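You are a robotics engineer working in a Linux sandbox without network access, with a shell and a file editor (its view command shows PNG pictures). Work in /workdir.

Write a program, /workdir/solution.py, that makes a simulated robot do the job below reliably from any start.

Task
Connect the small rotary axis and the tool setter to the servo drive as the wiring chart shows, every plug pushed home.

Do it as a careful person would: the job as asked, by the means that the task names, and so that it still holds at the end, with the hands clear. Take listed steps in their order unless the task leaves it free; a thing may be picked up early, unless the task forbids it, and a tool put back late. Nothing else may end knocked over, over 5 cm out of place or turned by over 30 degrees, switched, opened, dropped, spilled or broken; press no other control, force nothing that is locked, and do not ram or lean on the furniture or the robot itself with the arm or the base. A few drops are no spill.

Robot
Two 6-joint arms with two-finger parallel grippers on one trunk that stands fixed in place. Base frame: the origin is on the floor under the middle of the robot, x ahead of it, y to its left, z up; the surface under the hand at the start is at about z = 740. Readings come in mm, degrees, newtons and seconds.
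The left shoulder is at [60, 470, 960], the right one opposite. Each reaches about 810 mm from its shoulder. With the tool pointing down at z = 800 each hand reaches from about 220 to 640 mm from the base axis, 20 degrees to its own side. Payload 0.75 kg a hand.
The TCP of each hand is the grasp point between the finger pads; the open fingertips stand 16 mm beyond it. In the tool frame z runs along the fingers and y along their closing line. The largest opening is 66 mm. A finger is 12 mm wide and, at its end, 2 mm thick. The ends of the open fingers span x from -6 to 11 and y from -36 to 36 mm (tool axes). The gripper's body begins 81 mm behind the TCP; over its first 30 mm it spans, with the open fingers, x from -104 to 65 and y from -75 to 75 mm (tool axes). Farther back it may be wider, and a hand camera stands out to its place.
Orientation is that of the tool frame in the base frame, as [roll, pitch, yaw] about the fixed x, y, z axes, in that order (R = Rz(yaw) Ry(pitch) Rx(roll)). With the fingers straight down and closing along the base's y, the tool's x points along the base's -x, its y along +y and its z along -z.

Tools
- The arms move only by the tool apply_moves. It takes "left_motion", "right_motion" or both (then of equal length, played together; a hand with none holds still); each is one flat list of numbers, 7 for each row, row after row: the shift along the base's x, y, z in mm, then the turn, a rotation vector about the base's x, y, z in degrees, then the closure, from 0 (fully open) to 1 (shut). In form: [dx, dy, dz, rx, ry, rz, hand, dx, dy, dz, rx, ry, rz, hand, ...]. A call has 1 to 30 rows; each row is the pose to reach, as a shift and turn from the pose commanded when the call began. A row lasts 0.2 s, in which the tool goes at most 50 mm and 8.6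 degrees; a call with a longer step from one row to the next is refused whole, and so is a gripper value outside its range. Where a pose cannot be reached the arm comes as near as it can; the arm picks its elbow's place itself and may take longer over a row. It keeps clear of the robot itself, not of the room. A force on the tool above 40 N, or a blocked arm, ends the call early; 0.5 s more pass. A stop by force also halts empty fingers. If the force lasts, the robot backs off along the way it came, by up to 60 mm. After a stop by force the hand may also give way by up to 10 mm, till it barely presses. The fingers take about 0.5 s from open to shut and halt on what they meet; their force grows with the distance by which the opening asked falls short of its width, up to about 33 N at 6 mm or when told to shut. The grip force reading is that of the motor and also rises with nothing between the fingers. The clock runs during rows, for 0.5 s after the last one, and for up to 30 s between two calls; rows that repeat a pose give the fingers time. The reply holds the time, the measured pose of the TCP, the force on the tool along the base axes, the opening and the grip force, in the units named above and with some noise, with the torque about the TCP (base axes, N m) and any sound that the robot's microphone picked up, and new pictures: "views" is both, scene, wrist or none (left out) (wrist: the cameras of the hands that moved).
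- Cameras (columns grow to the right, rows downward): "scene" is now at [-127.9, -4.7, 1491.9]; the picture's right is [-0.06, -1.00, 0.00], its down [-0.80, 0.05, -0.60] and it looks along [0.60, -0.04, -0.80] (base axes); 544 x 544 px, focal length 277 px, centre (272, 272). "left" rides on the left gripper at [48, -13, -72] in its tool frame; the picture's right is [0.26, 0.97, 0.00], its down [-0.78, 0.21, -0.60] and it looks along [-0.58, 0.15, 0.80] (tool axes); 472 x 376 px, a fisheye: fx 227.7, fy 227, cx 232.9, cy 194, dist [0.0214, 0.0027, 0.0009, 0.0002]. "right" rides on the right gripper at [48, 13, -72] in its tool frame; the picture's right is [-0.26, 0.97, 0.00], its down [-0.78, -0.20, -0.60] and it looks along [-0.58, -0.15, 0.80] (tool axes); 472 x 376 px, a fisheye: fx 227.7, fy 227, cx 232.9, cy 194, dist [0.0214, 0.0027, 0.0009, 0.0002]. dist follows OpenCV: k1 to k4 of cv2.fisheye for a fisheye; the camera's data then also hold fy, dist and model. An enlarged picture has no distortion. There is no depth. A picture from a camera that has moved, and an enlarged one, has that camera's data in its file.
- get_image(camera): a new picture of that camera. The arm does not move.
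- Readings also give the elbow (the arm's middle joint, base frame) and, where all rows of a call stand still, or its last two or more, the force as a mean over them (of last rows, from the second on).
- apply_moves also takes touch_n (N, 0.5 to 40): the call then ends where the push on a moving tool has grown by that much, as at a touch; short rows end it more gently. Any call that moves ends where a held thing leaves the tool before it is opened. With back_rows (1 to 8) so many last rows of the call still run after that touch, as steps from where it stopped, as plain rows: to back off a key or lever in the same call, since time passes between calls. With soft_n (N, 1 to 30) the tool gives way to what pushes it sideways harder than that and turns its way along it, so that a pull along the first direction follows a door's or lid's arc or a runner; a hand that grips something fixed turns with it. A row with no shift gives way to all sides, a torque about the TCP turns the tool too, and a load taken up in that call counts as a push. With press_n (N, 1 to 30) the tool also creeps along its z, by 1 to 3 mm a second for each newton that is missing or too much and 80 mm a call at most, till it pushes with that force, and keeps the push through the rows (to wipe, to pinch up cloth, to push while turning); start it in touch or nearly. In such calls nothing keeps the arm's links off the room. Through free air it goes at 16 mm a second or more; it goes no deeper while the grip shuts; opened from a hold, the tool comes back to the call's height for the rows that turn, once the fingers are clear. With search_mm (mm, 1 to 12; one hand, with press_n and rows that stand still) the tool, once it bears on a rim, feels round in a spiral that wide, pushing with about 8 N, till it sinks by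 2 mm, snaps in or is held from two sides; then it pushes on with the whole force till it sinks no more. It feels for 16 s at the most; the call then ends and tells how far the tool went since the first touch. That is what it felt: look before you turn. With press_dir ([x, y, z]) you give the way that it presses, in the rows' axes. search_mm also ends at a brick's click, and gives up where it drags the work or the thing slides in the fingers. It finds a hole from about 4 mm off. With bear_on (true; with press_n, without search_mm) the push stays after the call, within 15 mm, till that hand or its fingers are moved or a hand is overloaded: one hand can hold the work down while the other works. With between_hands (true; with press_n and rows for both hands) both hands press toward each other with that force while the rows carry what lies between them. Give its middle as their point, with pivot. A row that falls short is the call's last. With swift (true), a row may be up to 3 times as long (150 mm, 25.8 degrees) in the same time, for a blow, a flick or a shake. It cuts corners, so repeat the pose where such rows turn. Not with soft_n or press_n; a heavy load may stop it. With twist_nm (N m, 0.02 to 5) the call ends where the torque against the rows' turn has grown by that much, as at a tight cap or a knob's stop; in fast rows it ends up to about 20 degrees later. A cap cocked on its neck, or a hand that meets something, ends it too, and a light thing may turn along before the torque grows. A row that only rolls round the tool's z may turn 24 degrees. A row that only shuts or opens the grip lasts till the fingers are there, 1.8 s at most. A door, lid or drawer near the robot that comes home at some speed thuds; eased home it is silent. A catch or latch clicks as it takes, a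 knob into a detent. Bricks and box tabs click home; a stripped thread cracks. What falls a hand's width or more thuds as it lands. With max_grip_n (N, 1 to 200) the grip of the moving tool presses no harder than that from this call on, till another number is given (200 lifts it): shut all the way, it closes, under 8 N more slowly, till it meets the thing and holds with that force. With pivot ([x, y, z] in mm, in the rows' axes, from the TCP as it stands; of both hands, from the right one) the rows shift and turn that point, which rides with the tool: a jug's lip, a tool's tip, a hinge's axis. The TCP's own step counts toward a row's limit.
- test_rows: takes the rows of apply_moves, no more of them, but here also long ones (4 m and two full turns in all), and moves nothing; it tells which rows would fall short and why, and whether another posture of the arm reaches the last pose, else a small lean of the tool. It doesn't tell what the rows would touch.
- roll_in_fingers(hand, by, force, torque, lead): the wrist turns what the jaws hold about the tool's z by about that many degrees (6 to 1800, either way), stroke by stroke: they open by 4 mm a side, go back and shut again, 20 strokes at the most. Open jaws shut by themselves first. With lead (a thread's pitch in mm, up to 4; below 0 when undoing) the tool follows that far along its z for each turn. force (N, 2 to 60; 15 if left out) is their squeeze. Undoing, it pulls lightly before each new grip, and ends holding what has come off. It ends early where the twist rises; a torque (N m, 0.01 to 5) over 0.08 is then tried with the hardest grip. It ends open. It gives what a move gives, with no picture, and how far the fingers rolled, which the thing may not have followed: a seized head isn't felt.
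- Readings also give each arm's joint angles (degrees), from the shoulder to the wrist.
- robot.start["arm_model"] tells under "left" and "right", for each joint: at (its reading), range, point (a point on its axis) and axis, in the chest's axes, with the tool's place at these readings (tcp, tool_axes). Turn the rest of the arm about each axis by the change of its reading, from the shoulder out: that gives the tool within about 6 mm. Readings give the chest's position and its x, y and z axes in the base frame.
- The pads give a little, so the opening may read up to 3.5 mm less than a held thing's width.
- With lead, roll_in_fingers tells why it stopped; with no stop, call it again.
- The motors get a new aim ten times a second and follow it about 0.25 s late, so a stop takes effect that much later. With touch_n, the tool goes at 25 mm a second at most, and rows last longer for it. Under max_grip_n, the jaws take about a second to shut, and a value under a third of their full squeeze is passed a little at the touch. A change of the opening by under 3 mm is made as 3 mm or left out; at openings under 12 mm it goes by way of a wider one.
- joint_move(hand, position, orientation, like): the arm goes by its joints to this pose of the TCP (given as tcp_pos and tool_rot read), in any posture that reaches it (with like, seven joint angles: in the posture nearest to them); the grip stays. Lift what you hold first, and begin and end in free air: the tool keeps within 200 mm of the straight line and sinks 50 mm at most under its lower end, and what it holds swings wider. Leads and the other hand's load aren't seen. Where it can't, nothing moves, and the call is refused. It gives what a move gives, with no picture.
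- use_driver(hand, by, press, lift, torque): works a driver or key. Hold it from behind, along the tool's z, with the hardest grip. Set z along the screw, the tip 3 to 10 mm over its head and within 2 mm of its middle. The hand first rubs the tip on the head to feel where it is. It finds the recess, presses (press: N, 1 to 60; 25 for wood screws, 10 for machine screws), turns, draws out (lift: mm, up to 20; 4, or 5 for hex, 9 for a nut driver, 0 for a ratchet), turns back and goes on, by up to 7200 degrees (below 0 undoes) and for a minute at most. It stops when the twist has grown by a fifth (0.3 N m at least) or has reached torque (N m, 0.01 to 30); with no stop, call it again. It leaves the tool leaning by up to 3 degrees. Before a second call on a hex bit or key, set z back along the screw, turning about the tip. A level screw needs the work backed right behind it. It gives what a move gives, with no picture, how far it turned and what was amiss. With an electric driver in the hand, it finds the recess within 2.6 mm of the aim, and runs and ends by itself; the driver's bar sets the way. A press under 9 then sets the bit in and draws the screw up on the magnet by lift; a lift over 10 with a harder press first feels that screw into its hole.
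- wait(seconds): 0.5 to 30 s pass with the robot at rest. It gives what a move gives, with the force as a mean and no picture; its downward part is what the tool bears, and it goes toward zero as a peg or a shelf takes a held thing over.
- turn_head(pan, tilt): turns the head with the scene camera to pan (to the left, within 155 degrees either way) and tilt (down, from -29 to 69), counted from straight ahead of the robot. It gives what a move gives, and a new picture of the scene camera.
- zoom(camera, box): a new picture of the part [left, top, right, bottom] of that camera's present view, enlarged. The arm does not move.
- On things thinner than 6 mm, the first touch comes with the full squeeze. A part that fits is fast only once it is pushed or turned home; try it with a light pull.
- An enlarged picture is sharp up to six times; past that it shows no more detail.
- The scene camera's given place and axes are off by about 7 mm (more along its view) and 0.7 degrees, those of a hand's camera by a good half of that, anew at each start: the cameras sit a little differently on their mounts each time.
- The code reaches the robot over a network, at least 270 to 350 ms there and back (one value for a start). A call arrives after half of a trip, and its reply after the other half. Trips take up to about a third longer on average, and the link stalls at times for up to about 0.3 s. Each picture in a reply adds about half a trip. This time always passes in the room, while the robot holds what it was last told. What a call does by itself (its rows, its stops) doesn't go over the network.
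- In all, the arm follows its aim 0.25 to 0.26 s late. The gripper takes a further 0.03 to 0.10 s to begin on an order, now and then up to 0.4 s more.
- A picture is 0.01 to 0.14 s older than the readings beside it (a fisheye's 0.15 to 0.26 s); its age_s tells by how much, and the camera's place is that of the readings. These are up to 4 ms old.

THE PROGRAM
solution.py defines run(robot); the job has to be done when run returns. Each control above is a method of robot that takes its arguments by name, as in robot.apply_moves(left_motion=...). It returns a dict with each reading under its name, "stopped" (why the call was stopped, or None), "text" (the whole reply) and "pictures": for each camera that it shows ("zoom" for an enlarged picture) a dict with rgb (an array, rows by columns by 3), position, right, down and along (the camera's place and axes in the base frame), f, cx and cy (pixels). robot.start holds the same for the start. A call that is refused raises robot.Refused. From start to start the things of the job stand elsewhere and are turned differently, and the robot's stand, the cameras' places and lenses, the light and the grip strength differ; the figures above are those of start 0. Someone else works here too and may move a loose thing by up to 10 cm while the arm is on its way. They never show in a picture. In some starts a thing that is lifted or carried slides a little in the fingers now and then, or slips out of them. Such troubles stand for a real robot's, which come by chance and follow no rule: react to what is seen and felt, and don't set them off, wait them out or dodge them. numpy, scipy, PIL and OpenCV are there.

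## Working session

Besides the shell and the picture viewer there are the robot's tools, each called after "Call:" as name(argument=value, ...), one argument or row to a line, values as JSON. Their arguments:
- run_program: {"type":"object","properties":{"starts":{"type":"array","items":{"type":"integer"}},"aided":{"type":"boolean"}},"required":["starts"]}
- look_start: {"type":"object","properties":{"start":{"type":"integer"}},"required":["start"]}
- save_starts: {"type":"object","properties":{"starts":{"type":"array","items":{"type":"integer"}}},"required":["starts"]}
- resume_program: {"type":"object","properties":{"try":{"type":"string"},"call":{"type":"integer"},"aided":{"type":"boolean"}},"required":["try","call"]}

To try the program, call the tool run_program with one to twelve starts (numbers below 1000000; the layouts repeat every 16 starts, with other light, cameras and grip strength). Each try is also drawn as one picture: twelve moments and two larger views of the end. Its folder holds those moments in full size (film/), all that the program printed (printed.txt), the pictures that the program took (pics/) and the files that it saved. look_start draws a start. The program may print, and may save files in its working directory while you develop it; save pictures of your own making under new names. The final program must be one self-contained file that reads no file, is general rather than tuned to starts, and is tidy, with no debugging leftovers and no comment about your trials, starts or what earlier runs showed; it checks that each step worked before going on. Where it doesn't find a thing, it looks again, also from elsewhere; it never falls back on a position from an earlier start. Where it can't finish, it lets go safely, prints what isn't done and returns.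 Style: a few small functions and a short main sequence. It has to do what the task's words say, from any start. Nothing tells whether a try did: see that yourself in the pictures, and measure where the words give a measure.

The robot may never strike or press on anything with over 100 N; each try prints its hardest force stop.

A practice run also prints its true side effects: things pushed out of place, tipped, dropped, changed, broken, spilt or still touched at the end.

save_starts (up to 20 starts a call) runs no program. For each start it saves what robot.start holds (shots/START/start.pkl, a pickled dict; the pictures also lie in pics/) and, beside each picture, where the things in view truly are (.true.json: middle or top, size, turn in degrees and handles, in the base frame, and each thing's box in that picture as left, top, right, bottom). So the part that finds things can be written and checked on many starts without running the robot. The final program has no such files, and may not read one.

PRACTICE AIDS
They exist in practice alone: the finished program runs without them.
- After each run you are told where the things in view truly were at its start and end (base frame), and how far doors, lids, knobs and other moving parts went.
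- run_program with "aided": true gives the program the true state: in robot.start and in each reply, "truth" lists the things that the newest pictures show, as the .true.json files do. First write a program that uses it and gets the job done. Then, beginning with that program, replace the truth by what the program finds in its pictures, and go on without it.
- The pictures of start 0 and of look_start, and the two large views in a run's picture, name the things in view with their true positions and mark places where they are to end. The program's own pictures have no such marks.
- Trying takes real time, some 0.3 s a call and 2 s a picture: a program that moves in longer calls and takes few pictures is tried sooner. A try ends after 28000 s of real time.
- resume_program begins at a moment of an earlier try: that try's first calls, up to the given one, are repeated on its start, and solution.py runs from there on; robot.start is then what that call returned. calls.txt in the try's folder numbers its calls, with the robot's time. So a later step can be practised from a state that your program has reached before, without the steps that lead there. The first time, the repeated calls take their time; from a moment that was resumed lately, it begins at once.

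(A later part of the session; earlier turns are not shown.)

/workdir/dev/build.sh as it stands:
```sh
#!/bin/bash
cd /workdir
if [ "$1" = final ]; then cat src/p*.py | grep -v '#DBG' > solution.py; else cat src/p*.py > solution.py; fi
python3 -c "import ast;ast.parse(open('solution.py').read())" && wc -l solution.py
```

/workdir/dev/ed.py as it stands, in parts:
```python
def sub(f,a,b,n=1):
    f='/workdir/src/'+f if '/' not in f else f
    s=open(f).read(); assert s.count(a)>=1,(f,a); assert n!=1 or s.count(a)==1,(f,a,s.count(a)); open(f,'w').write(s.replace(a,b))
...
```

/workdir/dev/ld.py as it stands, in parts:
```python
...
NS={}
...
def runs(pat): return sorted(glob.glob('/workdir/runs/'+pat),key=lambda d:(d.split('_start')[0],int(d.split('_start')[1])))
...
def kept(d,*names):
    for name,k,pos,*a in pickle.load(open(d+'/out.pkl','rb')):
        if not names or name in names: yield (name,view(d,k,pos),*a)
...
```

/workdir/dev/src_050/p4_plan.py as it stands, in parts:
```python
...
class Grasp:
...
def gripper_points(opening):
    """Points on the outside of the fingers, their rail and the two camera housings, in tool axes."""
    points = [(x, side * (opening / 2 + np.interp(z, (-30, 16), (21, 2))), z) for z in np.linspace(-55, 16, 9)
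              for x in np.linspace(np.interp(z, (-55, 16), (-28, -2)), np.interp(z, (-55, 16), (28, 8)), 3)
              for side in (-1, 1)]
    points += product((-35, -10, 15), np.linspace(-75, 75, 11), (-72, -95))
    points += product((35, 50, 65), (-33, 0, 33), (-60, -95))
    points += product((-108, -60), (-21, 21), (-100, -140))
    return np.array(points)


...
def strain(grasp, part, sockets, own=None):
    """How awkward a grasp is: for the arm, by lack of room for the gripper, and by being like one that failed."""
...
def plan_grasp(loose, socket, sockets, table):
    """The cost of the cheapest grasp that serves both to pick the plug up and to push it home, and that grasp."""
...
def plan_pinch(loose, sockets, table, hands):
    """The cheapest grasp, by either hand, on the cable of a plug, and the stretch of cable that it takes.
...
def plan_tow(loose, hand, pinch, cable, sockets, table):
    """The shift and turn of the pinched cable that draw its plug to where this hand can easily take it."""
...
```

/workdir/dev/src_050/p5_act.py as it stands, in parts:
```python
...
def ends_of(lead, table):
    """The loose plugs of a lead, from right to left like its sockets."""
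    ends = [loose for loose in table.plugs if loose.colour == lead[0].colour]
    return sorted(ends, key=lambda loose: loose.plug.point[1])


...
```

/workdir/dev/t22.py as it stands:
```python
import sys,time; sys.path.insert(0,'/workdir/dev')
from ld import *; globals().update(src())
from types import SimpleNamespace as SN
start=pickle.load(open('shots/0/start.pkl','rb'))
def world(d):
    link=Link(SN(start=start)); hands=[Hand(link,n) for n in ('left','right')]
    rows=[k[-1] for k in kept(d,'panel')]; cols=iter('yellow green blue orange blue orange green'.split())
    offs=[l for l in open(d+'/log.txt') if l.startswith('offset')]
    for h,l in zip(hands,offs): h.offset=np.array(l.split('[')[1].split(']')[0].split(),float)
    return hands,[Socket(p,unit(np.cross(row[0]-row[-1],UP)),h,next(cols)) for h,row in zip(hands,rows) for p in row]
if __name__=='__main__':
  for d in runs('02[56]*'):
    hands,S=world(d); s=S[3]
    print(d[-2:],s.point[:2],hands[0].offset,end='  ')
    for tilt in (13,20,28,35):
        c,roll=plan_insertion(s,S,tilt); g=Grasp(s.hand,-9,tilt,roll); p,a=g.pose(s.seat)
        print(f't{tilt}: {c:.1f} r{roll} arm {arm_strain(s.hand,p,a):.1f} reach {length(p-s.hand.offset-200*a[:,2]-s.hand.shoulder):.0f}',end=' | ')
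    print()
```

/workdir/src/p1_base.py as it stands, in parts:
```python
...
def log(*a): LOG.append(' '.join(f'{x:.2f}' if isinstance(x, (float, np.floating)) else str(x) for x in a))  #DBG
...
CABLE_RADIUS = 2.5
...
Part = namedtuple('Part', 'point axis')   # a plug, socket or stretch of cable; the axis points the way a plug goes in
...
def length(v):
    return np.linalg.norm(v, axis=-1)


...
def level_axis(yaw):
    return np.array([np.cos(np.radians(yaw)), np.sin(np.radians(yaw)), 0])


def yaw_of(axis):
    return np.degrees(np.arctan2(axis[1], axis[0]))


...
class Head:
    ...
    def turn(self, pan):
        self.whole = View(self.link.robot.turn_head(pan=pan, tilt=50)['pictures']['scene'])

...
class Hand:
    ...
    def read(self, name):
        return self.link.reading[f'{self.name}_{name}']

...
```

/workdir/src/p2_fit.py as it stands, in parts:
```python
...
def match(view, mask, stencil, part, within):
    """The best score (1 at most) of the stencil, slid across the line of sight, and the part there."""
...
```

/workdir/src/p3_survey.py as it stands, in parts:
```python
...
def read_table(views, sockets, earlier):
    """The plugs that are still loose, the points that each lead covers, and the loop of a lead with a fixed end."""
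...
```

```bash
cd /workdir && sed -n '142,232p' runs/061_start1060/log.txt | cut -c1-190 | grep -v "^    [lr] t: .* by \[ *-*[0-9]\.[0-9] *-*[0-9]\.[0-9] *-*0\. *\]" | cut -c1-175 | tail -62
```

```text
    l t: 165.9 by [-0. -0. -6.] [0. 0. 0.] p [547.1 230.4 756.3] F [-0.8 -1.3  3.6] gap 2.20 25.80
    l t: 167.5 by [-15.   0.  35.] [0. 0. 0.] p [529.1 236.2 770.6] F [ 3.7 -1.8 -3.6] gap 2.20 25.90
    l t: 190.0 by [ -0.  -0. -40.] [0. 0. 0.] p [448.7 168.7 757.7] F [-3.3  1.8  6.3] gap 2.20 25.80 stopped in row 9 (left hand): the force on the tool changed by as much as
    l t: 191.2 by [0. 0. 0.] [0. 0. 0.] p [452.7 166.4 763.4] F [ 3.9 -1.4  5.1] gap 28.10 0.00
    l t: 192.8 by [  0.   0. 100.] [0. 0. 0.] p [445.7 173.1 843.1] F [ 0.   0.1 -1.3] gap 29.30 0.10
    l t: 195.8 by [-165.5  296.9  217. ] [ 20.9  13.  -62.4] p [ 288.6  461.1 1076. ] F [ 0.4 -0.1 -1.6] gap 29.30 0.00
  sockets [ 82.3 -17.6 -13.4 -15.5 -15.6 -16.4 -17.7] [-0.9 -0.  -0.  -0.  -0.  -0.  -0. ]
  loose orange [ 340.1 -198.7  748.3] -90 1.04
  loose green [387.5 -94.5 748.3] -84 1.03
  loose green [308.2 399.3 748.3] 102 1.03
  loose orange [348.6 299.6 748.3] 90 1.02
  loose blue [ 488.5 -210.7  748.3] -90 1.02
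  loose blue [550.3 259.7 748.3] 48 0.89
  rank green [0.  2.  1.  1.  0.5] blue [0.  2.  1.  0.  0.1] orange [0.  2.  1.  0.  0.3]
  cost [1.2, 1.4]
PLUG blue [ 488.5 -210.7  748.3] right along -9 tilt 25 roll 6
    r t: 203.3 by [ 158.4  262.  -212.8] [-13.2 -25.8 -88. ] p [ 444.2 -203.8  866.9] F [-2.9 -3.4  0.9] gap 29.00 0.10
    r t: 204.7 by [ 21.1   3.5 -58. ] [ 1.  -0.8 -0.2] p [ 462.  -199.1  809. ] F [-2.4 -2.6  0.4] gap 29.00 0.00
  fit_plug #41 blue [ 492.1 -212.7  746.3] -94.69 -2.63 score 0.78 share 0.85 
    r t: 206.8 by [ 17.8  -3.7 -21.5] [ 2.8 -0.4 -4.5] p [ 480.6 -203.9  787.3] F [-2.9 -3.4  1.1] gap 29.00 0.10
  fit_plug #42 blue [ 492.7 -212.1  747.2] -95.07 -3.06 score 0.93 share 0.92 
    r t: 208.7 by [ 9.8  1.8 -9.1] [ 0.5  0.2 -0.4] p [ 491.5 -200.8  777.1] F [-4.2 -2.6  0.9] gap 29.00 0.00
    r t: 209.7 by [-0.3 -1.4 -6.8] [-0.3  0.2  0.3] p [ 491.2 -202.2  771.1] F [-3.8 -3.   1.2] gap 29.00 0.00
    r t: 212.2 by [  2.5  -0.2 -24.7] [-0.1 -0.1  0.4] p [ 492.1 -202.8  758.9] F [-2.2 -1.   1.2] gap 29.00 1.00 stopped in row 8 (right hand): the force on the tool changed 
  fit_plug #43 blue [ 492.4 -213.2  747.6] -95.05 -2.65 score 0.90 share 0.94 
  miss [-0.4  0.   0.3]
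    r t: 214.6 by [-0. -0. -2.] [0. 0. 0.] p [ 492.  -203.   759.2] F [-2.8 -1.5  1.1] gap 19.90 0.00
    r t: 216.1 by [-0. -0. -2.] [0. 0. 0.] p [ 493.2 -202.8  759.2] F [ 0.  -0.2  0.8] gap 15.40 26.00
  fit_plug #44 blue [ 494.6 -213.   747.8] -94.27 -2.76 score 0.89 share 0.84 
  gripped [ 4.1  1.  10.3] [-90.4   0.5  42.8] 15.40
PLUG blue [550.3 259.7 748.3] left along -13 tilt 25 roll -12
    l t: 220.4 by [ 210.  -212.4 -209.4] [  2.8 -29.   50. ] p [494.  255.5 866.9] F [-3.4  2.4 -0.1] gap 29.30 0.10
    l t: 221.8 by [ 22.3  -5.4 -56.6] [-0.6 -0.5 -0. ] p [515.3 247.5 809.8] F [-2.2  2.7  1. ] gap 29.30 0.20
  fit_plug #45 blue [551.6 257.9 744.8] 47.96 -2.34 score 0.93 share 0.91 
    l t: 223.7 by [ 12.7   1.3 -22.4] [-2.3  1.5 -0.2] p [523.6 245.2 790.7] F [-13.3   3.3   9.4] gap 30.50 3.10
  fit_plug #46 blue [551.9 257.9 744.7] 47.91 -2.51 score 0.93 share 0.88 
    l t: 225.6 by [ 13.6   6.3 -13.8] [-0.2  0.1 -0.1] p [529.3 243.5 780.3] F [-26.8   3.4  19.2] gap 31.90 7.00
SETBACK something is in the way of the left hand
    l t: 226.6 by [0. 0. 0.] [0. 0. 0.] p [529.3 243.8 777.1] F [-24.3   3.   16.3] gap 31.70 6.80
    l t: 228.2 by [-20.    0.3 100. ] [0. 0. 0.] p [524.2 255.1 859.4] F [ 2.3 -1.7 -0.3] gap 29.30 0.10
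    r t: 229.4 by [0. 0. 0.] [0. 0. 0.] p [ 493.4 -202.5  758.9] F [0.7 0.4 3.5] gap 29.00 0.00
    r t: 231.0 by [-20.    0.3 100. ] [0. 0. 0.] p [ 474.  -203.2  843.4] F [ 2.3  1.8 -1.3] gap 29.30 0.00
    l t: 233.8 by [-243.4  214.9  200.1] [  0.9  25.4 -49.8] p [ 285.7  467.5 1070.7] F [ 0.2 -0.2 -2.6] gap 29.30 0.10
    r t: 237.8 by [-193.  -266.7  215.5] [15.5 22.1 94.5] p [ 284.3 -465.9 1072.4] F [ 0.3  0.4 -1.9] gap 29.30 0.00
  sockets [ 75.6 -17.6 -13.1 -15.5 -15.6 -16.4 -17.7] [ 9.1 -0.  -0.  -0.  -0.  -0.  -0. ]
CHECK yellow left
    l t: 242.8 by [ 244.2 -203.6 -187.5] [  1.9 -26.1  -1.2] p [523.1 269.7 884.6] F [-2.2  1.3  0.3] gap 40.30 0.10
    l t: 244.0 by [  6.2  -4.7 -34.2] [-0.2  0.1  0. ] p [529.3 264.6 851.8] F [-2.8  1.5  0.9] gap 40.30 0.10
  fit_plug #50 yellow [553.4 260.5 784.5] 2.10 10.23 score 0.83 share 0.86 
INSPECT yellow left False 20.00
    l t: 246.4 by [-27.   -4.5  49.9] [ -0.2 -10.    2.9] p [507.4 257.4 890.7] F [ 2.3 -2.3 -0.3] gap 29.30 0.00
    l t: 247.6 by [ 12.9   2.7 -49. ] [-0.4 -0.8 -0.1] p [518.4 256.3 859.2] F [ 0.  -0.3  1.4] gap 29.30 0.00
  fit_plug #51 yellow [551.1 262.4 783.8] 2.50 9.77 score 0.89 share 0.86 
    l t: 249.9 by [  9.8   5.6 -38.1] [0.7 2.1 0.7] p [524.  267.1 816.9] F [-1.6  1.7  1.1] gap 29.30 0.00
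  fit_plug #52 yellow [552.  263.8 783.3] 2.40 10.11 score 0.88 share 0.91 
    l t: 252.1 by [17.  -3.8 -6.4] [-0.3 -0.5 -0.2] p [541.6 262.8 809.5] F [-2.5  1.6  1.8] gap 29.30 0.10
    l t: 253.2 by [-0.6  0.5 -7. ] [0.2 0.  0.2] p [542.9 262.7 804.2] F [-1.8  1.6  1.8] gap 29.30 0.10
    l t: 254.9 by [ -1.9   0.6 -13.7] [0.2 0.2 0.1] p [542.8 264.5 790. ] F [0.  1.8 1. ] gap 29.30 0.10
  fit_plug #53 yellow [553.  264.1 783.6] 2.64 10.80 score 0.91 share 0.80 
  miss [ 0.4 -0.9 -1.2]
    l t: 257.1 by [-0. -0. -0.] [0. 0. 0.] p [542.1 263.8 789.8] F [-1.2  2.   0.4] gap 20.20 0.20
    l t: 258.3 by [-0. -0. -0.] [0. 0. 0.] p [541.9 262.8 789.4] F [-2.9  0.9  1.8] gap 15.40 26.10
```

```bash
cd /workdir && cat > dev/t113.py <<'EOF'
import sys,re; sys.path.insert(0,'/workdir/dev')
from t22 import *
old=NS['gripper_points']
def new(opening):
    pts=[(x, side * (opening / 2 + np.interp(z, (-30, 16), (21, 2))), z) for z in np.linspace(-55, 16, 9)
              for x in np.linspace(np.interp(z, (-55, 16), (-28, -2)), np.interp(z, (-55, 16), (28, 8)), 3)
              for side in (-.5,0,.5)]
    return np.vstack([old(opening),pts])
vec=lambda s:np.array(s.split(),float)
n=0
for d in runs('0[3-6]*_start*'):
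    if not os.path.exists(d+'/log.txt') or int(d[14:17])<36 or d[14:17] in('044','046','049'): continue
    L=open(d+'/log.txt').read().split('\n')
    rows=[np.array(re.findall(r'\[([^\[\]]*)\]',' '.join(L[i:i+5]))[1].split(),float) for i,l in enumerate(L) if l.startswith('offset')]
    try: hands,S=world(d)
    except Exception as e: continue
    loose=[]
    for i,l in enumerate(L):
        if l.startswith('  sockets'):
            loose=[]
            for s,x in zip(S,vec(re.findall(r'\[(.*?)\]',l)[0])): s.filled=x>60
        if l.startswith('  loose'): m=re.match(r'  loose (\w+) \[(.*?)\] (\S+)',l); loose.append((vec(m[2]),float(m[3])))
        g=None
        if l.startswith('PLUG'):
            m=re.match(r'PLUG (\w+) \[(.*?)\] (\w+) along (\S+) tilt (\S+) roll (\S+)',l); p=vec(m[2])
            yaw=min(loose,key=lambda x:length(x[0]-p))[1]; part=Part(p,level_axis(yaw)); g=Grasp(hands[m[3]=='right'],*map(float,m.groups()[3:]))
        if l.startswith('TOW'):
            p,at,way=[vec(x) for x in re.findall(r'\[(.*?)\]',l)[:3]]; yaw,tilt,roll=map(float,re.search(r'\] (\S+) tilt (\S+) roll (\S+)',l).groups())
            g=Grasp(hands[' right at' in l],0,tilt,roll,CABLE_RADIUS); part=Part(at,level_axis(yaw))
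        if g:
            n+=1; r=[]
            for f in (old,new): NS['gripper_points']=f; r.append(strain(g,part,S))
            if r[1]>r[0]+0.3:
                nxt=next((x for x in L[i+1:] if x.startswith(('SETBACK','PLUG','PUSH','  sockets'))),'')
                print(d[14:],l[:70],np.array(r),'->',nxt[:70])
print(n)
EOF
time python3 dev/t113.py
```

```text
037_start84 TOW blue [544.8 238.5 748.3] left at [544.2 194.4 742. ] 82.78 tilt 0  [0.  2.2] ->   sockets [ 86.7 -17.4 -16.4 -17.8 -16.  -17.1 -18.4] [-0.9 -0.  -0.  
037_start103 TOW green [456.9 160.2 748.3] left at [451.5  60.5 742. ] -85.64 tilt  [0.1 0.7] ->   sockets [ 85.5 -18.  -17.6 -18.2 -18.4 -18.1 -18.2] [-1.8 -0.  -0.  
038_start119 TOW green [470.9 150.3 748.3] left at [464.4  50.9 742. ] -85.64 tilt  [0.1 0.9] ->   sockets [ 84.7 -17.8 -16.7 -17.  -18.4 -17.7 -18.3] [-2.7 -0.  -0.  
038_start122 TOW blue [459.7 271.4 748.3] left at [454.5 213.7 742. ] 76.54 tilt 15 [0.  1.1] ->   sockets [ 83.4 -18.6 -16.9 -16.7 -16.6 -15.8 -17.6] [-0.9 -0.  -0.  
039_start85 TOW blue [469.4 175.4 748.3] left at [464.7 131.7 742. ] 80.15 tilt 15 [0.  0.7] ->   sockets [ 85.  -15.8 -17.3 -17.8 -18.1 -17.8 -17.7] [-0.9 -0.  -0.  
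040_start151 TOW green [480.4 139.3 748.3] left at [462.2  55.4 742. ] 75.81 tilt 0 [0.2 4.4] ->   sockets [ 81.9 -18.2 -17.7 -18.  -18.1 -17.5 -18.5] [ 0. -0. -0. -0.
043_start151 TOW green [477.1 138.7 748.3] left at [470.8  40.4 742. ] -88.27 tilt  [0.1 1.7] ->   sockets [ 81.4 -18.  -17.7 -18.1 -18.1 -17.6 -18.5] [-0.9 -0.  -0.  
043_start151 TOW green [476.6 139.7 748.3] left at [462.9  40.8 742. ] -89.30 tilt  [0.  1.8] ->   sockets [ 82.1 -18.  -17.7 -18.1 -18.1 -17.6 -18.5] [-0.9 -0.  -0.  
043_start183 TOW green [475.8 127.4 748.3] left at [467.4  42.2 742. ] 84.81 tilt 0 [0.5 3.8] ->   sockets [ 85.6 -18.3 -16.2 -16.6 -18.4 -17.6 -18.1] [-1.8 -0.  -0.  
047_start96 TOW blue [462.  144.8 748.3] left at [461.6  58.7 742. ] 85.64 tilt 0  [0.6 5.9] ->   sockets [ 82.2 -16.8 -16.9 -18.6 -18.3 -18.4 -17.5] [-0. -0. -0. -0.
047_start196 TOW blue [553.4 242.9 748.3] left at [552.9 198.9 742. ] -96.92 tilt 0 [0.  0.7] ->   sockets [ 87.9 -18.6 -16.7 -16.  -17.9 -16.2 -17.1] [-0.9 -0.  -0.  
048_start82 TOW blue [409.9 217.5 748.3] left at [419.1 174.2 742. ] -85.90 tilt 0 [0.4 1. ] ->   sockets [ 86.5 -18.6 -18.4  85.4 -17.6  87.  -17.6] [-1.7 -0.  -0.  
048_start96 TOW blue [455.3 135.5 748.3] left at [454.2  50.1 742. ] -98.53 tilt 1 [0.3 6.1] ->   sockets [ 82.  -16.8 -16.8 -18.5 -18.3 -18.4 -17.6] [-0.9 -0.  -0.  
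048_start192 PLUG blue [466.9  82.6 748.3] left along -9 tilt 25 roll -18 [0.9 5.3] -> PUSH blue right clicked True steps 5 travel 15.90 most 13.30 pin [9.5 
061_start1060 TOW blue [551.1 272.9 748.3] left at [551.5 228.9 742. ] 85.81 tilt 0  [0.  3.1] ->   sockets [ 82.3 -17.6 -13.4 -15.5 -15.6 -16.4 -17.7] [-0.9 -0.  -0.  
061_start1060 PLUG blue [550.3 259.7 748.3] left along -13 tilt 25 roll -12 [0.  7.3] -> SETBACK something is in the way of the left hand
061_start1060 PLUG blue [550.3 259.7 748.3] left along -9 tilt 13 roll -18 [0.  7.5] -> SETBACK something is in the way of the left hand
1064
real	0m3.900s
user	0m3.689s
sys	0m0.227s
```

```bash
cd /workdir && python3 - <<'EOF'
import sys; sys.path.insert(0,'dev')
from ed import *
sub('src/p4_plan.py','''"""Points on the outside of the fingers, their rail and the two camera housings, in tool axes."""''','''"""Points on and between the fingers, on their rail and on the two camera housings, in tool axes."""''')
sub('src/p4_plan.py','''              for side in (-1, 1)]
    points += product((-35''','''              for side in np.linspace(-1, 1, 5)]
    points += product((-35''')
EOF
cat > dev/t114.py <<'EOF'
import sys,re; sys.path.insert(0,'/workdir/dev')
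from t22 import *
from multiprocessing import Pool
vec=lambda s:np.array(s.split(),float)
def one(spec):
    name,key=spec; d='/workdir/runs/'+name; L=open(d+'/log.txt').read().split('\n'); hands,S=world(d); n=-1; out=[]
    V=[k[1] for k in kept(d,'table') if k[1].position[2]>1300]; R=[V[i:i+3] for i in range(0,len(V),3)]
    for l in L:
        if l.startswith('  sockets'):
            n+=1
            for s,x in zip(S,vec(re.findall(r'\[(.*?)\]',l)[0])): s.filled=x>60
        if l.startswith(key):
            t=read_table(R[n],S,[]); col=l.split()[1]; p=vec(re.findall(r'\[(.*?)\]',l)[0])
            c=[x for x in t.plugs if x.colour==col and length(x.plug.point-p)<10]
            if not c: continue
            lead=[s for s in S[::-1] if s.colour==col and not s.filled]; sock=dict(zip([id(e) for e in ends_of(lead,t)],lead))[id(c[0])]
            t0=time.time(); cost,gr=plan_grasp(c[0],sock,S,t); g,cable=plan_pinch(c[0],S,t,hands); pc=NS['LOG'][-1]; way,turn=plan_tow(c[0],sock.hand,g,cable,S,t)
            out.append(f'{name} X1 {S[0].point[:2]} {l[:112]}\n      grasp {cost:.1f} | {pc} {g.hand.name} at {cable.point[:2]} {yaw_of(cable.axis):.0f} tilt {g.tilt} roll {g.roll} strain {strain(g,cable,S):.1f} by {way[:2]} {turn[2]} {NS["LOG"][-1]} {time.time()-t0:.1f}s')
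    return out
specs=[('037_start84','TOW blue [544'),('038_start119','TOW green [470'),('038_start122','TOW blue [459'),('040_start151','TOW green [480'),('043_start151','TOW green [477'),('043_start183','TOW green [475'),('047_start96','TOW blue [462'),('048_start96','TOW blue [455'),('048_start192','PLUG blue [466'),('061_start1060','TOW blue [551'),('061_start1060','PLUG blue [550')]
for r in Pool(2).map(one,specs): print(*r,sep='\n')
EOF
python3 dev/t114.py
```

```text
037_start84 X1 [567.8 232.5] TOW blue [544.8 238.5 748.3] left at [544.2 194.4 742. ] 82.78 tilt 0 roll -24 by [-75 -64   0] 0.00
      grasp 22.1 |   pinch cost 4.36 left at [544.2 194.2] -97 tilt 0 roll 24 strain 0.0 by [-100  -64] 0.0   tow cost 1.52 inside 34.18 5.9s
038_start119 X1 [505.2  94.5] TOW green [470.9 150.3 748.3] left at [464.4  50.9 742. ] -85.64 tilt 15 roll 18 by [-75 -96   0] 0.00
      grasp 10.8 |   pinch cost 9.12 left at [464.4  51.2] -86 tilt 15 roll 18 strain 1.1 by [-75 -96] 0.0   tow cost 4.07 inside 86.99 6.1s
038_start122 X1 [511.  231.8] TOW blue [459.7 271.4 748.3] left at [454.5 213.7 742. ] 76.54 tilt 15 roll -12 by [-50 -96   0] 0.00
      grasp 15.5 |   pinch cost 3.85 left at [451.8 199.9] -102 tilt 0 roll 12 strain 0.0 by [-50 -96] 0.0   tow cost 1.21 inside 68.04 5.8s
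040_start151 X1 [511.9  82.8] TOW green [480.4 139.3 748.3] left at [462.2  55.4 742. ] 75.81 tilt 0 roll -18 by [-100  -96    0] 0.00
      grasp 10.4 |   pinch cost 8.29 left at [462.3  55.7] -104 tilt 0 roll 18 strain 0.9 by [-100  -96] 0.0   tow cost 4.80 inside 88.08 5.9s
043_start151 X1 [511.8  82.8] TOW green [477.1 138.7 748.3] left at [470.8  40.4 742. ] -88.27 tilt 15 roll 18 by [-75 -96   0] 0.00
      grasp 10.8 |   pinch cost 8.66 left at [470.9  39.2] -88 tilt 15 roll 18 strain 0.7 by [-75 -96] 0.0   tow cost 4.01 inside 88.89 6.0s
043_start183 X1 [506.7  73.5] TOW green [475.8 127.4 748.3] left at [467.4  42.2 742. ] 84.81 tilt 0 roll -18 by [-150  -64    0] -50.00
      grasp 14.9 |   pinch cost 9.37 left at [467.6  14.7] -82 tilt 15 roll 18 strain 0.3 by [-75 -96] 0.0   tow cost 4.41 inside 88.24 6.1s
047_start96 X1 [500.6  88.8] TOW blue [462.  144.8 748.3] left at [461.6  58.7 742. ] 85.64 tilt 0 roll -18 by [-150  -64    0] -50.00
      grasp 13.7 |   pinch cost 10.05 left at [461.9  31.1] -81 tilt 15 roll 18 strain 0.4 by [-125  -96] -25.0   tow cost 5.18 inside 87.32 6.3s
048_start96 X1 [500.6  88.8] TOW blue [455.3 135.5 748.3] left at [454.2  50.1 742. ] -98.53 tilt 15 roll 18 by [-125  -96    0] -25.00
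      grasp 13.1 |   pinch cost 8.21 left at [452.5  36.2] -92 tilt 15 roll 18 strain 0.2 by [-100  -64] -25.0   tow cost 4.95 inside 77.86 6.2s
048_start192 X1 [507.4  87.6] PLUG blue [466.9  82.6 748.3] left along -9 tilt 25 roll -18
      grasp 3.4 |   pinch cost 3.56 right at [448.   27.3] 67 tilt 30 roll -6 strain 0.3 by [-100   32] 0.0   tow cost 1.50 inside 0 6.3s
061_start1060 X1 [571.7 264.5] TOW blue [551.1 272.9 748.3] left at [551.5 228.9 742. ] 85.81 tilt 0 roll -24 by [-100  -64    0] -25.00
      grasp 25.1 |   pinch cost 4.36 left at [551.5 229.1] -94 tilt 0 roll 24 strain 0.0 by [-100  -64] 0.0   tow cost 1.52 inside 37.04 6.0s
061_start1060 X1 [571.7 264.5] PLUG blue [550.3 259.7 748.3] left along -13 tilt 25 roll -12
      grasp 8.1 |   pinch cost 2.80 left at [521.6 226.5] 46 tilt 30 roll -6 strain 0.0 by [-100    0] 0.0   tow cost 0.80 inside 0 6.1s
061_start1060 X1 [571.7 264.5] PLUG blue [550.3 259.7 748.3] left along -9 tilt 13 roll -18
      grasp 7.9 |   pinch cost 2.80 left at [521.3 226.1] 47 tilt 30 roll -6 strain 0.0 by [-100    0] 0.0   tow cost 0.80 inside 0 6.1s
```

```bash
cd /workdir && dev/build.sh && rm -rf dev/src_062 && cp -r src dev/src_062
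```

```text
1379 solution.py
```

Call:
run_program(
  starts=[1060,96,151,183,192,84,119,122,103,82],
  aided=true,
)

```text
start 1060: the program ran to its end; ended at 567 s after 355 calls; force stops 0; side effects: none; picture: runs/062_start1060/film.png
truly, at the start (base frame, mm): orange lead middle [332.0, 29.0, 745.0]; orange plug middle [339.0, 270.0, 749.0], turned -6.0 degrees; orange plug middle [333.0, -210.0, 748.0], turned 0.0 degrees; green lead middle [340.0, 131.0, 743.0]; green plug middle [300.0, 369.0, 748.0], turned 11.0 degrees; green plug middle [378.0, -106.0, 748.0], turned 4.0 degrees; blue lead middle [532.0, 2.0, 743.0]; blue plug middle [537.0, 246.0, 748.0], turned -4.0 degrees; blue plug middle [538.0, -241.0, 748.0], turned 0.0 degrees; yellow lead middle [520.0, 238.0, 744.0]; yellow plug middle [508.0, 65.0, 748.0], turned 8.0 degrees
truly, at the end (base frame, mm): orange lead middle [420.0, -5.0, 759.0]; orange plug middle [537.0, 78.0, 788.0], turned -87.0 degrees; orange plug middle [537.0, -110.0, 789.0], turned 81.0 degrees; green lead middle [449.0, 8.0, 769.0]; green plug middle [537.0, 187.0, 788.0], turned -90.0 degrees; green plug middle [537.0, -164.0, 788.0], turned 90.0 degrees; blue lead middle [422.0, 31.0, 757.0]; blue plug middle [536.0, 133.0, 788.0], turned -89.0 degrees; blue plug middle [537.0, -56.0, 788.0], turned 91.0 degrees; yellow lead middle [478.0, 301.0, 755.0]; yellow plug middle [536.0, 241.0, 789.0], turned 88.0 degrees; rest pad middle [427.0, -577.0, 761.0], turned -90.0 degrees; stepped top jaw middle [393.0, 595.0, 760.0], turned 3.0 degrees; heel post middle [427.0, -619.0, 771.0], turned -90.0 degrees; locating pin middle [473.0, -577.0, 769.0], turned -90.0 degrees; stepped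 top jaw middle [478.0, 595.0, 760.0], turned -4.0 degrees
All seven plugs are home.

start 96: the program ran to its end; ended at 744 s after 478 calls; force stops 0; side effects: none; picture: runs/062_start96/film.png
truly, at the start (base frame, mm): orange lead middle [417.0, -2.0, 744.0]; orange plug middle [360.0, 233.0, 748.0], turned 15.0 degrees; orange plug middle [477.0, -235.0, 748.0], turned 8.0 degrees; green lead middle [337.0, -83.0, 743.0]; green plug middle [323.0, 159.0, 748.0], turned 3.0 degrees; green plug middle [352.0, -325.0, 748.0], turned 3.0 degrees; blue lead middle [453.0, -103.0, 743.0]; blue plug middle [460.0, 137.0, 748.0], turned 3.0 degrees; blue plug middle [447.0, -343.0, 748.0], turned 2.0 degrees; yellow lead middle [455.0, 131.0, 744.0]; yellow plug middle [471.0, -29.0, 751.0], turned 66.0 degrees; wiring chart middle [715.0, -112.0, 873.0], turned -90.0 degrees; stepped top jaw middle [343.0, 445.0, 760.0], turned 3.0 degrees
truly, at the end (base frame, mm): orange lead middle [372.0, -146.0, 757.0]; orange plug middle [487.0, -70.0, 787.0], turned -91.0 degrees; orange plug middle [487.0, -261.0, 788.0], turned 95.0 degrees; green lead middle [400.0, -140.0, 764.0]; green plug middle [487.0, 37.0, 788.0], turned -92.0 degrees; green plug middle [487.0, -314.0, 787.0], turned 101.0 degrees; blue lead middle [401.0, -124.0, 757.0]; blue plug middle [487.0, -16.0, 788.0], turned -92.0 degrees; blue plug middle [487.0, -206.0, 788.0], turned 90.0 degrees; yellow lead middle [431.0, 165.0, 753.0]; yellow plug middle [486.0, 91.0, 788.0], turned 90.0 degrees; stepped top jaw middle [343.0, 445.0, 760.0], turned 3.0 degrees; master jaw middle [335.0, 530.0, 759.0], turned -6.0 degrees; stepped top jaw middle [428.0, 445.0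, 760.0], turned -4.0 degrees; master jaw middle [420.0, 530.0, 759.0], turned 7.0 degrees; stepped top jaw middle [513.0, 445.0, 760.0], turned 9.0 degrees
All seven plugs are home.

start 151: the program ran to its end; ended at 672 s after 430 calls; force stops 0; side effects: none; picture: runs/062_start151/film.png
truly, at the start (base frame, mm): orange lead middle [250.0, -103.0, 743.0]; orange plug middle [240.0, 139.0, 748.0], turned 2.0 degrees; orange plug middle [260.0, -345.0, 748.0], turned 2.0 degrees; green lead middle [451.0, -101.0, 743.0]; green plug middle [471.0, 141.0, 748.0], turned -5.0 degrees; green plug middle [431.0, -343.0, 748.0], turned -5.0 degrees; blue lead middle [352.0, -70.0, 743.0]; blue plug middle [316.0, 170.0, 748.0], turned 8.0 degrees; blue plug middle [388.0, -310.0, 748.0], turned 9.0 degrees; yellow lead middle [449.0, 120.0, 744.0]; yellow plug middle [433.0, -47.0, 748.0], turned -1.0 degrees
truly, at the end (base frame, mm): orange lead middle [364.0, -175.0, 762.0]; orange plug middle [487.0, -70.0, 787.0], turned -92.0 degrees; orange plug middle [487.0, -260.0, 788.0], turned 89.0 degrees; green lead middle [420.0, -136.0, 759.0]; green plug middle [487.0, 37.0, 789.0], turned -91.0 degrees; green plug middle [487.0, -314.0, 787.0], turned 103.0 degrees; blue lead middle [368.0, -132.0, 760.0]; blue plug middle [487.0, -16.0, 788.0], turned -92.0 degrees; blue plug middle [487.0, -206.0, 787.0], turned 96.0 degrees; yellow lead middle [435.0, 170.0, 754.0]; yellow plug middle [487.0, 91.0, 790.0], turned 86.0 degrees; stepped top jaw middle [343.0, 445.0, 760.0], turned 3.0 degrees; master jaw middle [335.0, 530.0, 759.0], turned -6.0 degrees; stepped top jaw middle [428.0, 445.0, 760.0], turned -4.0 degrees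; master jaw middle [420.0, 530.0, 759.0], turned 7.0 degrees; stepped top jaw middle [513.0, 446.0, 760.0], turned 9.0 degrees
All seven plugs are home.

start 183: the program ran to its end; ended at 768 s after 491 calls; force stops 0; side effects: none; picture: runs/062_start183/film.png
truly, at the start (base frame, mm): orange lead middle [250.0, -103.0, 743.0]; orange plug middle [240.0, 139.0, 748.0], turned 2.0 degrees; orange plug middle [260.0, -345.0, 748.0], turned 2.0 degrees; green lead middle [451.0, -101.0, 743.0]; green plug middle [471.0, 141.0, 748.0], turned -5.0 degrees; green plug middle [431.0, -343.0, 748.0], turned -5.0 degrees; blue lead middle [352.0, -70.0, 743.0]; blue plug middle [316.0, 170.0, 748.0], turned 8.0 degrees; blue plug middle [388.0, -310.0, 748.0], turned 9.0 degrees; yellow lead middle [449.0, 120.0, 744.0]; yellow plug middle [433.0, -47.0, 748.0], turned -1.0 degrees; wiring chart middle [727.0, -32.0, 873.0], turned -93.0 degrees; stepped top jaw middle [343.0, 445.0, 760.0], turned 3.0 degrees
truly, at the end (base frame, mm): orange lead middle [364.0, -173.0, 762.0]; orange plug middle [487.0, -70.0, 788.0], turned -92.0 degrees; orange plug middle [487.0, -260.0, 788.0], turned 87.0 degrees; green lead middle [427.0, -136.0, 759.0]; green plug middle [486.0, 38.0, 788.0], turned -90.0 degrees; green plug middle [487.0, -314.0, 789.0], turned 85.0 degrees; blue lead middle [367.0, -126.0, 761.0]; blue plug middle [487.0, -16.0, 789.0], turned -95.0 degrees; blue plug middle [488.0, -206.0, 788.0], turned 89.0 degrees; yellow lead middle [435.0, 174.0, 754.0]; yellow plug middle [487.0, 92.0, 789.0], turned 83.0 degrees; stepped top jaw middle [343.0, 445.0, 760.0], turned 3.0 degrees; master jaw middle [335.0,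 530.0, 759.0], turned -6.0 degrees; stepped top jaw middle [428.0, 445.0, 760.0], turned -4.0 degrees; master jaw middle [420.0, 530.0, 759.0], turned 7.0 degrees; master jaw middle [505.0, 530.0, 759.0], turned 0.0 degrees
All seven plugs are home.

start 192: the program ran to its end; ended at 651 s after 403 calls; force stops 0; side effects: none; picture: runs/062_start192/film.png
truly, at the start (base frame, mm): orange lead middle [417.0, -2.0, 744.0]; orange plug middle [360.0, 233.0, 748.0], turned 15.0 degrees; orange plug middle [477.0, -235.0, 748.0], turned 8.0 degrees; green lead middle [337.0, -83.0, 743.0]; green plug middle [323.0, 159.0, 748.0], turned 3.0 degrees; green plug middle [352.0, -325.0, 748.0], turned 3.0 degrees; blue lead middle [453.0, -103.0, 743.0]; blue plug middle [460.0, 137.0, 748.0], turned 3.0 degrees; blue plug middle [447.0, -343.0, 748.0], turned 2.0 degrees; yellow lead middle [455.0, 131.0, 744.0]; yellow plug middle [471.0, -29.0, 751.0], turned 66.0 degrees; wiring chart middle [715.0, -112.0, 873.0], turned -90.0 degrees
truly, at the end (base frame, mm): orange lead middle [375.0, -141.0, 756.0]; orange plug middle [487.0, -70.0, 787.0], turned -91.0 degrees; orange plug middle [487.0, -260.0, 788.0], turned 90.0 degrees; green lead middle [401.0, -140.0, 764.0]; green plug middle [487.0, 37.0, 789.0], turned -96.0 degrees; green plug middle [486.0, -314.0, 788.0], turned 93.0 degrees; blue lead middle [407.0, -120.0, 757.0]; blue plug middle [487.0, -16.0, 788.0], turned -93.0 degrees; blue plug middle [487.0, -206.0, 788.0], turned 88.0 degrees; yellow lead middle [437.0, 172.0, 754.0]; yellow plug middle [487.0, 91.0, 789.0], turned 87.0 degrees; stepped top jaw middle [343.0, 445.0, 760.0], turned 3.0 degrees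; master jaw middle [335.0, 530.0, 759.0], turned -6.0 degrees; stepped top jaw middle [428.0, 445.0, 760.0], turned -4.0 degrees; master jaw middle [420.0, 530.0, 759.0], turned 7.0 degrees; rest pad middle [377.0, -727.0, 761.0], turned -90.0 degrees
All seven plugs are home.

start 84: the program ran to its end; ended at 598 s after 353 calls; force stops 0; side effects: none; picture: runs/062_start84/film.png
truly, at the start (base frame, mm): orange lead middle [332.0, 29.0, 745.0]; orange plug middle [339.0, 270.0, 749.0], turned -6.0 degrees; orange plug middle [333.0, -210.0, 748.0], turned 0.0 degrees; green lead middle [340.0, 131.0, 743.0]; green plug middle [300.0, 369.0, 748.0], turned 11.0 degrees; green plug middle [378.0, -106.0, 748.0], turned 4.0 degrees; blue lead middle [532.0, 2.0, 743.0]; blue plug middle [537.0, 246.0, 748.0], turned -4.0 degrees; blue plug middle [538.0, -241.0, 748.0], turned 0.0 degrees; yellow lead middle [520.0, 238.0, 744.0]; yellow plug middle [508.0, 65.0, 748.0], turned 8.0 degrees
truly, at the end (base frame, mm): orange lead middle [439.0, 15.0, 760.0]; orange plug middle [537.0, 79.0, 789.0], turned -98.0 degrees; orange plug middle [537.0, -110.0, 789.0], turned 86.0 degrees; green lead middle [449.0, 10.0, 764.0]; green plug middle [537.0, 187.0, 789.0], turned 102.0 degrees; green plug middle [537.0, -164.0, 788.0], turned 90.0 degrees; blue lead middle [441.0, 51.0, 756.0]; blue plug middle [537.0, 133.0, 787.0], turned -85.0 degrees; blue plug middle [537.0, -56.0, 788.0], turned 89.0 degrees; yellow lead middle [478.0, 300.0, 755.0]; yellow plug middle [537.0, 241.0, 788.0], turned 91.0 degrees; stepped top jaw middle [393.0, 595.0, 760.0], turned 3.0 degrees; rest pad middle [427.0, -577.0, 761.0], turned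 -90.0 degrees; heel post middle [427.0, -619.0, 771.0], turned -90.0 degrees; master jaw middle [385.0, 680.0, 759.0], turned -6.0 degrees; locating pin middle [473.0, -577.0, 769.0], turned -90.0 degrees
All seven plugs are home.

start 119: the program ran to its end; ended at 619 s after 395 calls; force stops 0; side effects: none; picture: runs/062_start119/film.png
truly, at the start (base frame, mm): orange lead middle [250.0, -103.0, 743.0]; orange plug middle [240.0, 139.0, 748.0], turned 2.0 degrees; orange plug middle [260.0, -345.0, 748.0], turned 2.0 degrees; green lead middle [451.0, -101.0, 743.0]; green plug middle [471.0, 141.0, 748.0], turned -5.0 degrees; green plug middle [430.0, -343.0, 748.0], turned -5.0 degrees; blue lead middle [352.0, -70.0, 743.0]; blue plug middle [316.0, 170.0, 748.0], turned 8.0 degrees; blue plug middle [388.0, -310.0, 748.0], turned 8.0 degrees; yellow lead middle [449.0, 120.0, 744.0]; yellow plug middle [433.0, -47.0, 748.0], turned -1.0 degrees; wiring chart middle [727.0, -32.0, 873.0], turned -93.0 degrees
truly, at the end (base frame, mm): orange lead middle [364.0, -174.0, 762.0]; orange plug middle [487.0, -70.0, 788.0], turned -92.0 degrees; orange plug middle [487.0, -260.0, 788.0], turned 87.0 degrees; green lead middle [423.0, -138.0, 760.0]; green plug middle [487.0, 36.0, 788.0], turned -88.0 degrees; green plug middle [486.0, -314.0, 789.0], turned 87.0 degrees; blue lead middle [366.0, -126.0, 761.0]; blue plug middle [486.0, -16.0, 788.0], turned -94.0 degrees; blue plug middle [487.0, -206.0, 789.0], turned 85.0 degrees; yellow lead middle [436.0, 173.0, 754.0]; yellow plug middle [487.0, 91.0, 789.0], turned 83.0 degrees; stepped top jaw middle [343.0, 445.0, 760.0], turned 3.0 degrees; master jaw middle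 [335.0, 530.0, 759.0], turned -6.0 degrees; stepped top jaw middle [428.0, 445.0, 760.0], turned -4.0 degrees; master jaw middle [420.0, 530.0, 759.0], turned 7.0 degrees; stepped top jaw middle [513.0, 445.0, 760.0], turned 9.0 degrees
All seven plugs are home.

start 122: the program ran to its end; ended at 610 s after 370 calls; force stops 0; side effects: none; picture: runs/062_start122/film.png
truly, at the start (base frame, mm): orange lead middle [322.0, 172.0, 743.0]; orange plug middle [389.0, 405.0, 748.0], turned -16.0 degrees; orange plug middle [257.0, -61.0, 748.0], turned -15.0 degrees; green lead middle [326.0, 77.0, 744.0]; green plug middle [323.0, 318.0, 748.0], turned 8.0 degrees; green plug middle [321.0, -165.0, 748.0], turned 0.0 degrees; blue lead middle [418.0, 35.0, 743.0]; blue plug middle [456.0, 275.0, 748.0], turned -9.0 degrees; blue plug middle [381.0, -204.0, 748.0], turned -9.0 degrees; yellow lead middle [463.0, 261.0, 747.0]; yellow plug middle [480.0, 96.0, 748.0], turned 7.0 degrees
truly, at the end (base frame, mm): orange lead middle [367.0, -28.0, 760.0]; orange plug middle [487.0, 80.0, 789.0], turned -99.0 degrees; orange plug middle [487.0, -110.0, 789.0], turned 80.0 degrees; green lead middle [403.0, 9.0, 763.0]; green plug middle [487.0, 187.0, 788.0], turned -92.0 degrees; green plug middle [487.0, -164.0, 788.0], turned 95.0 degrees; blue lead middle [383.0, 23.0, 760.0]; blue plug middle [487.0, 133.0, 789.0], turned -92.0 degrees; blue plug middle [486.0, -56.0, 788.0], turned 93.0 degrees; yellow lead middle [432.0, 318.0, 757.0]; yellow plug middle [487.0, 241.0, 789.0], turned 79.0 degrees; rest pad middle [377.0, -577.0, 761.0], turned -90.0 degrees; stepped top jaw middle [343.0, 595.0, 760.0], turned 3.0 degrees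; heel post middle [377.0, -619.0, 771.0], turned -90.0 degrees; locating pin middle [423.0, -577.0, 769.0], turned -90.0 degrees; stepped top jaw middle [428.0, 595.0, 760.0], turned -4.0 degrees
All seven plugs are home.

start 103: the program ran to its end; ended at 788 s after 500 calls; force stops 0; side effects: none; picture: runs/062_start103/film.png
truly, at the start (base frame, mm): orange lead middle [250.0, -103.0, 743.0]; orange plug middle [240.0, 139.0, 748.0], turned 2.0 degrees; orange plug middle [260.0, -345.0, 748.0], turned 2.0 degrees; green lead middle [451.0, -101.0, 743.0]; green plug middle [471.0, 141.0, 748.0], turned -5.0 degrees; green plug middle [430.0, -343.0, 748.0], turned -5.0 degrees; blue lead middle [352.0, -70.0, 743.0]; blue plug middle [316.0, 170.0, 748.0], turned 8.0 degrees; blue plug middle [388.0, -310.0, 748.0], turned 8.0 degrees; yellow lead middle [449.0, 120.0, 744.0]; yellow plug middle [433.0, -47.0, 748.0], turned -1.0 degrees; wiring chart middle [727.0, -32.0, 873.0], turned -93.0 degrees
truly, at the end (base frame, mm): orange lead middle [365.0, -174.0, 762.0]; orange plug middle [487.0, -70.0, 788.0], turned -92.0 degrees; orange plug middle [487.0, -260.0, 788.0], turned 87.0 degrees; green lead middle [421.0, -135.0, 760.0]; green plug middle [487.0, 38.0, 789.0], turned -93.0 degrees; green plug middle [487.0, -314.0, 787.0], turned 101.0 degrees; blue lead middle [367.0, -128.0, 762.0]; blue plug middle [487.0, -16.0, 788.0], turned -94.0 degrees; blue plug middle [487.0, -206.0, 789.0], turned 82.0 degrees; yellow lead middle [435.0, 172.0, 754.0]; yellow plug middle [487.0, 90.0, 788.0], turned 89.0 degrees; stepped top jaw middle [343.0, 445.0, 760.0], turned 3.0 degrees; master jaw middle [335.0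, 530.0, 759.0], turned -6.0 degrees; stepped top jaw middle [428.0, 445.0, 760.0], turned -4.0 degrees; master jaw middle [420.0, 530.0, 759.0], turned 7.0 degrees; stepped top jaw middle [513.0, 445.0, 760.0], turned 9.0 degrees
a plug was not carried freely: stopped in row 5 (right hand): the held thing left the tool; the commanded pose is now the measured one
a plug was not carried freely: stopped in row 5 (left hand): the held thing left the tool; the commanded pose is now the measured one
a plug was not carried freely: stopped in row 5 (right hand): the held thing left the tool; the commanded pose is now the measured one
All seven plugs are home.

start 82: the program ran to its end; ended at 678 s after 390 calls; force stops 0; side effects: none; picture: runs/062_start82/film.png
truly, at the start (base frame, mm): orange lead middle [326.0, 118.0, 743.0]; orange plug middle [276.0, 355.0, 748.0], turned 12.0 degrees; orange plug middle [377.0, -119.0, 748.0], turned 12.0 degrees; green lead middle [261.0, -33.0, 743.0]; green plug middle [272.0, 210.0, 748.0], turned -3.0 degrees; green plug middle [250.0, -275.0, 748.0], turned -3.0 degrees; blue lead middle [418.0, -48.0, 743.0]; blue plug middle [416.0, 194.0, 748.0], turned 1.0 degrees; blue plug middle [421.0, -291.0, 748.0], turned 1.0 degrees; yellow lead middle [395.0, 246.0, 744.0]; yellow plug middle [400.0, 91.0, 748.0], turned -1.0 degrees; wiring chart middle [672.0, 58.0, 873.0], turned -90.0 degrees
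truly, at the end (base frame, mm): orange lead middle [319.0, -59.0, 756.0]; orange plug middle [437.0, 30.0, 788.0], turned -94.0 degrees; orange plug middle [436.0, -160.0, 787.0], turned 98.0 degrees; green lead middle [351.0, -40.0, 766.0]; green plug middle [436.0, 137.0, 788.0], turned -91.0 degrees; green plug middle [437.0, -214.0, 789.0], turned 85.0 degrees; blue lead middle [353.0, -16.0, 757.0]; blue plug middle [437.0, 83.0, 788.0], turned -90.0 degrees; blue plug middle [437.0, -106.0, 788.0], turned 93.0 degrees; yellow lead middle [387.0, 276.0, 752.0]; yellow plug middle [437.0, 191.0, 787.0], turned 93.0 degrees; stepped top jaw middle [293.0, 545.0, 760.0], turned 3.0 degrees; rest pad middle [327.0, -627.0, 761.0], turned -90.0 degrees; stepped top jaw middle [378.0, 545.0, 760.0], turned -4.0 degrees; locating pin middle [373.0, -627.0, 769.0], turned -90.0 degrees; heel post middle [327.0, -669.0, 771.0], turned -90.0 degrees
All seven plugs are home.
```

```bash
cd /workdir && grep -c "^CHECK" runs/06[12]_start*/log.txt | grep -v ":0"; grep -c "^PULLS" runs/06[12]_start*/log.txt | grep -v ":0"; for d in runs/062_start*; do echo -n "${d:14}: tows $(grep -c ^TOW $d/log.txt) pushes $(grep -c ^PUSH $d/log.txt) clicks $(grep -c 'clicked True' $d/log.txt); "; done; echo; dev/build.sh final && grep -c 'DBG\|log(\|keep(\|open(' solution.py; awk 'length>120' solution.py; cp solution.py dev/final_063.py
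```

```text
runs/061_start1060/log.txt:4
103: tows 2 pushes 7 clicks 7; 1060: tows 2 pushes 7 clicks 7; 119: tows 2 pushes 7 clicks 7; 122: tows 2 pushes 7 clicks 7; 151: tows 2 pushes 7 clicks 6; 183: tows 2 pushes 8 clicks 6; 192: tows 3 pushes 7 clicks 7; 82: tows 2 pushes 7 clicks 7; 84: tows 2 pushes 7 clicks 7; 96: tows 3 pushes 7 clicks 6; 
1324 solution.py
0
```

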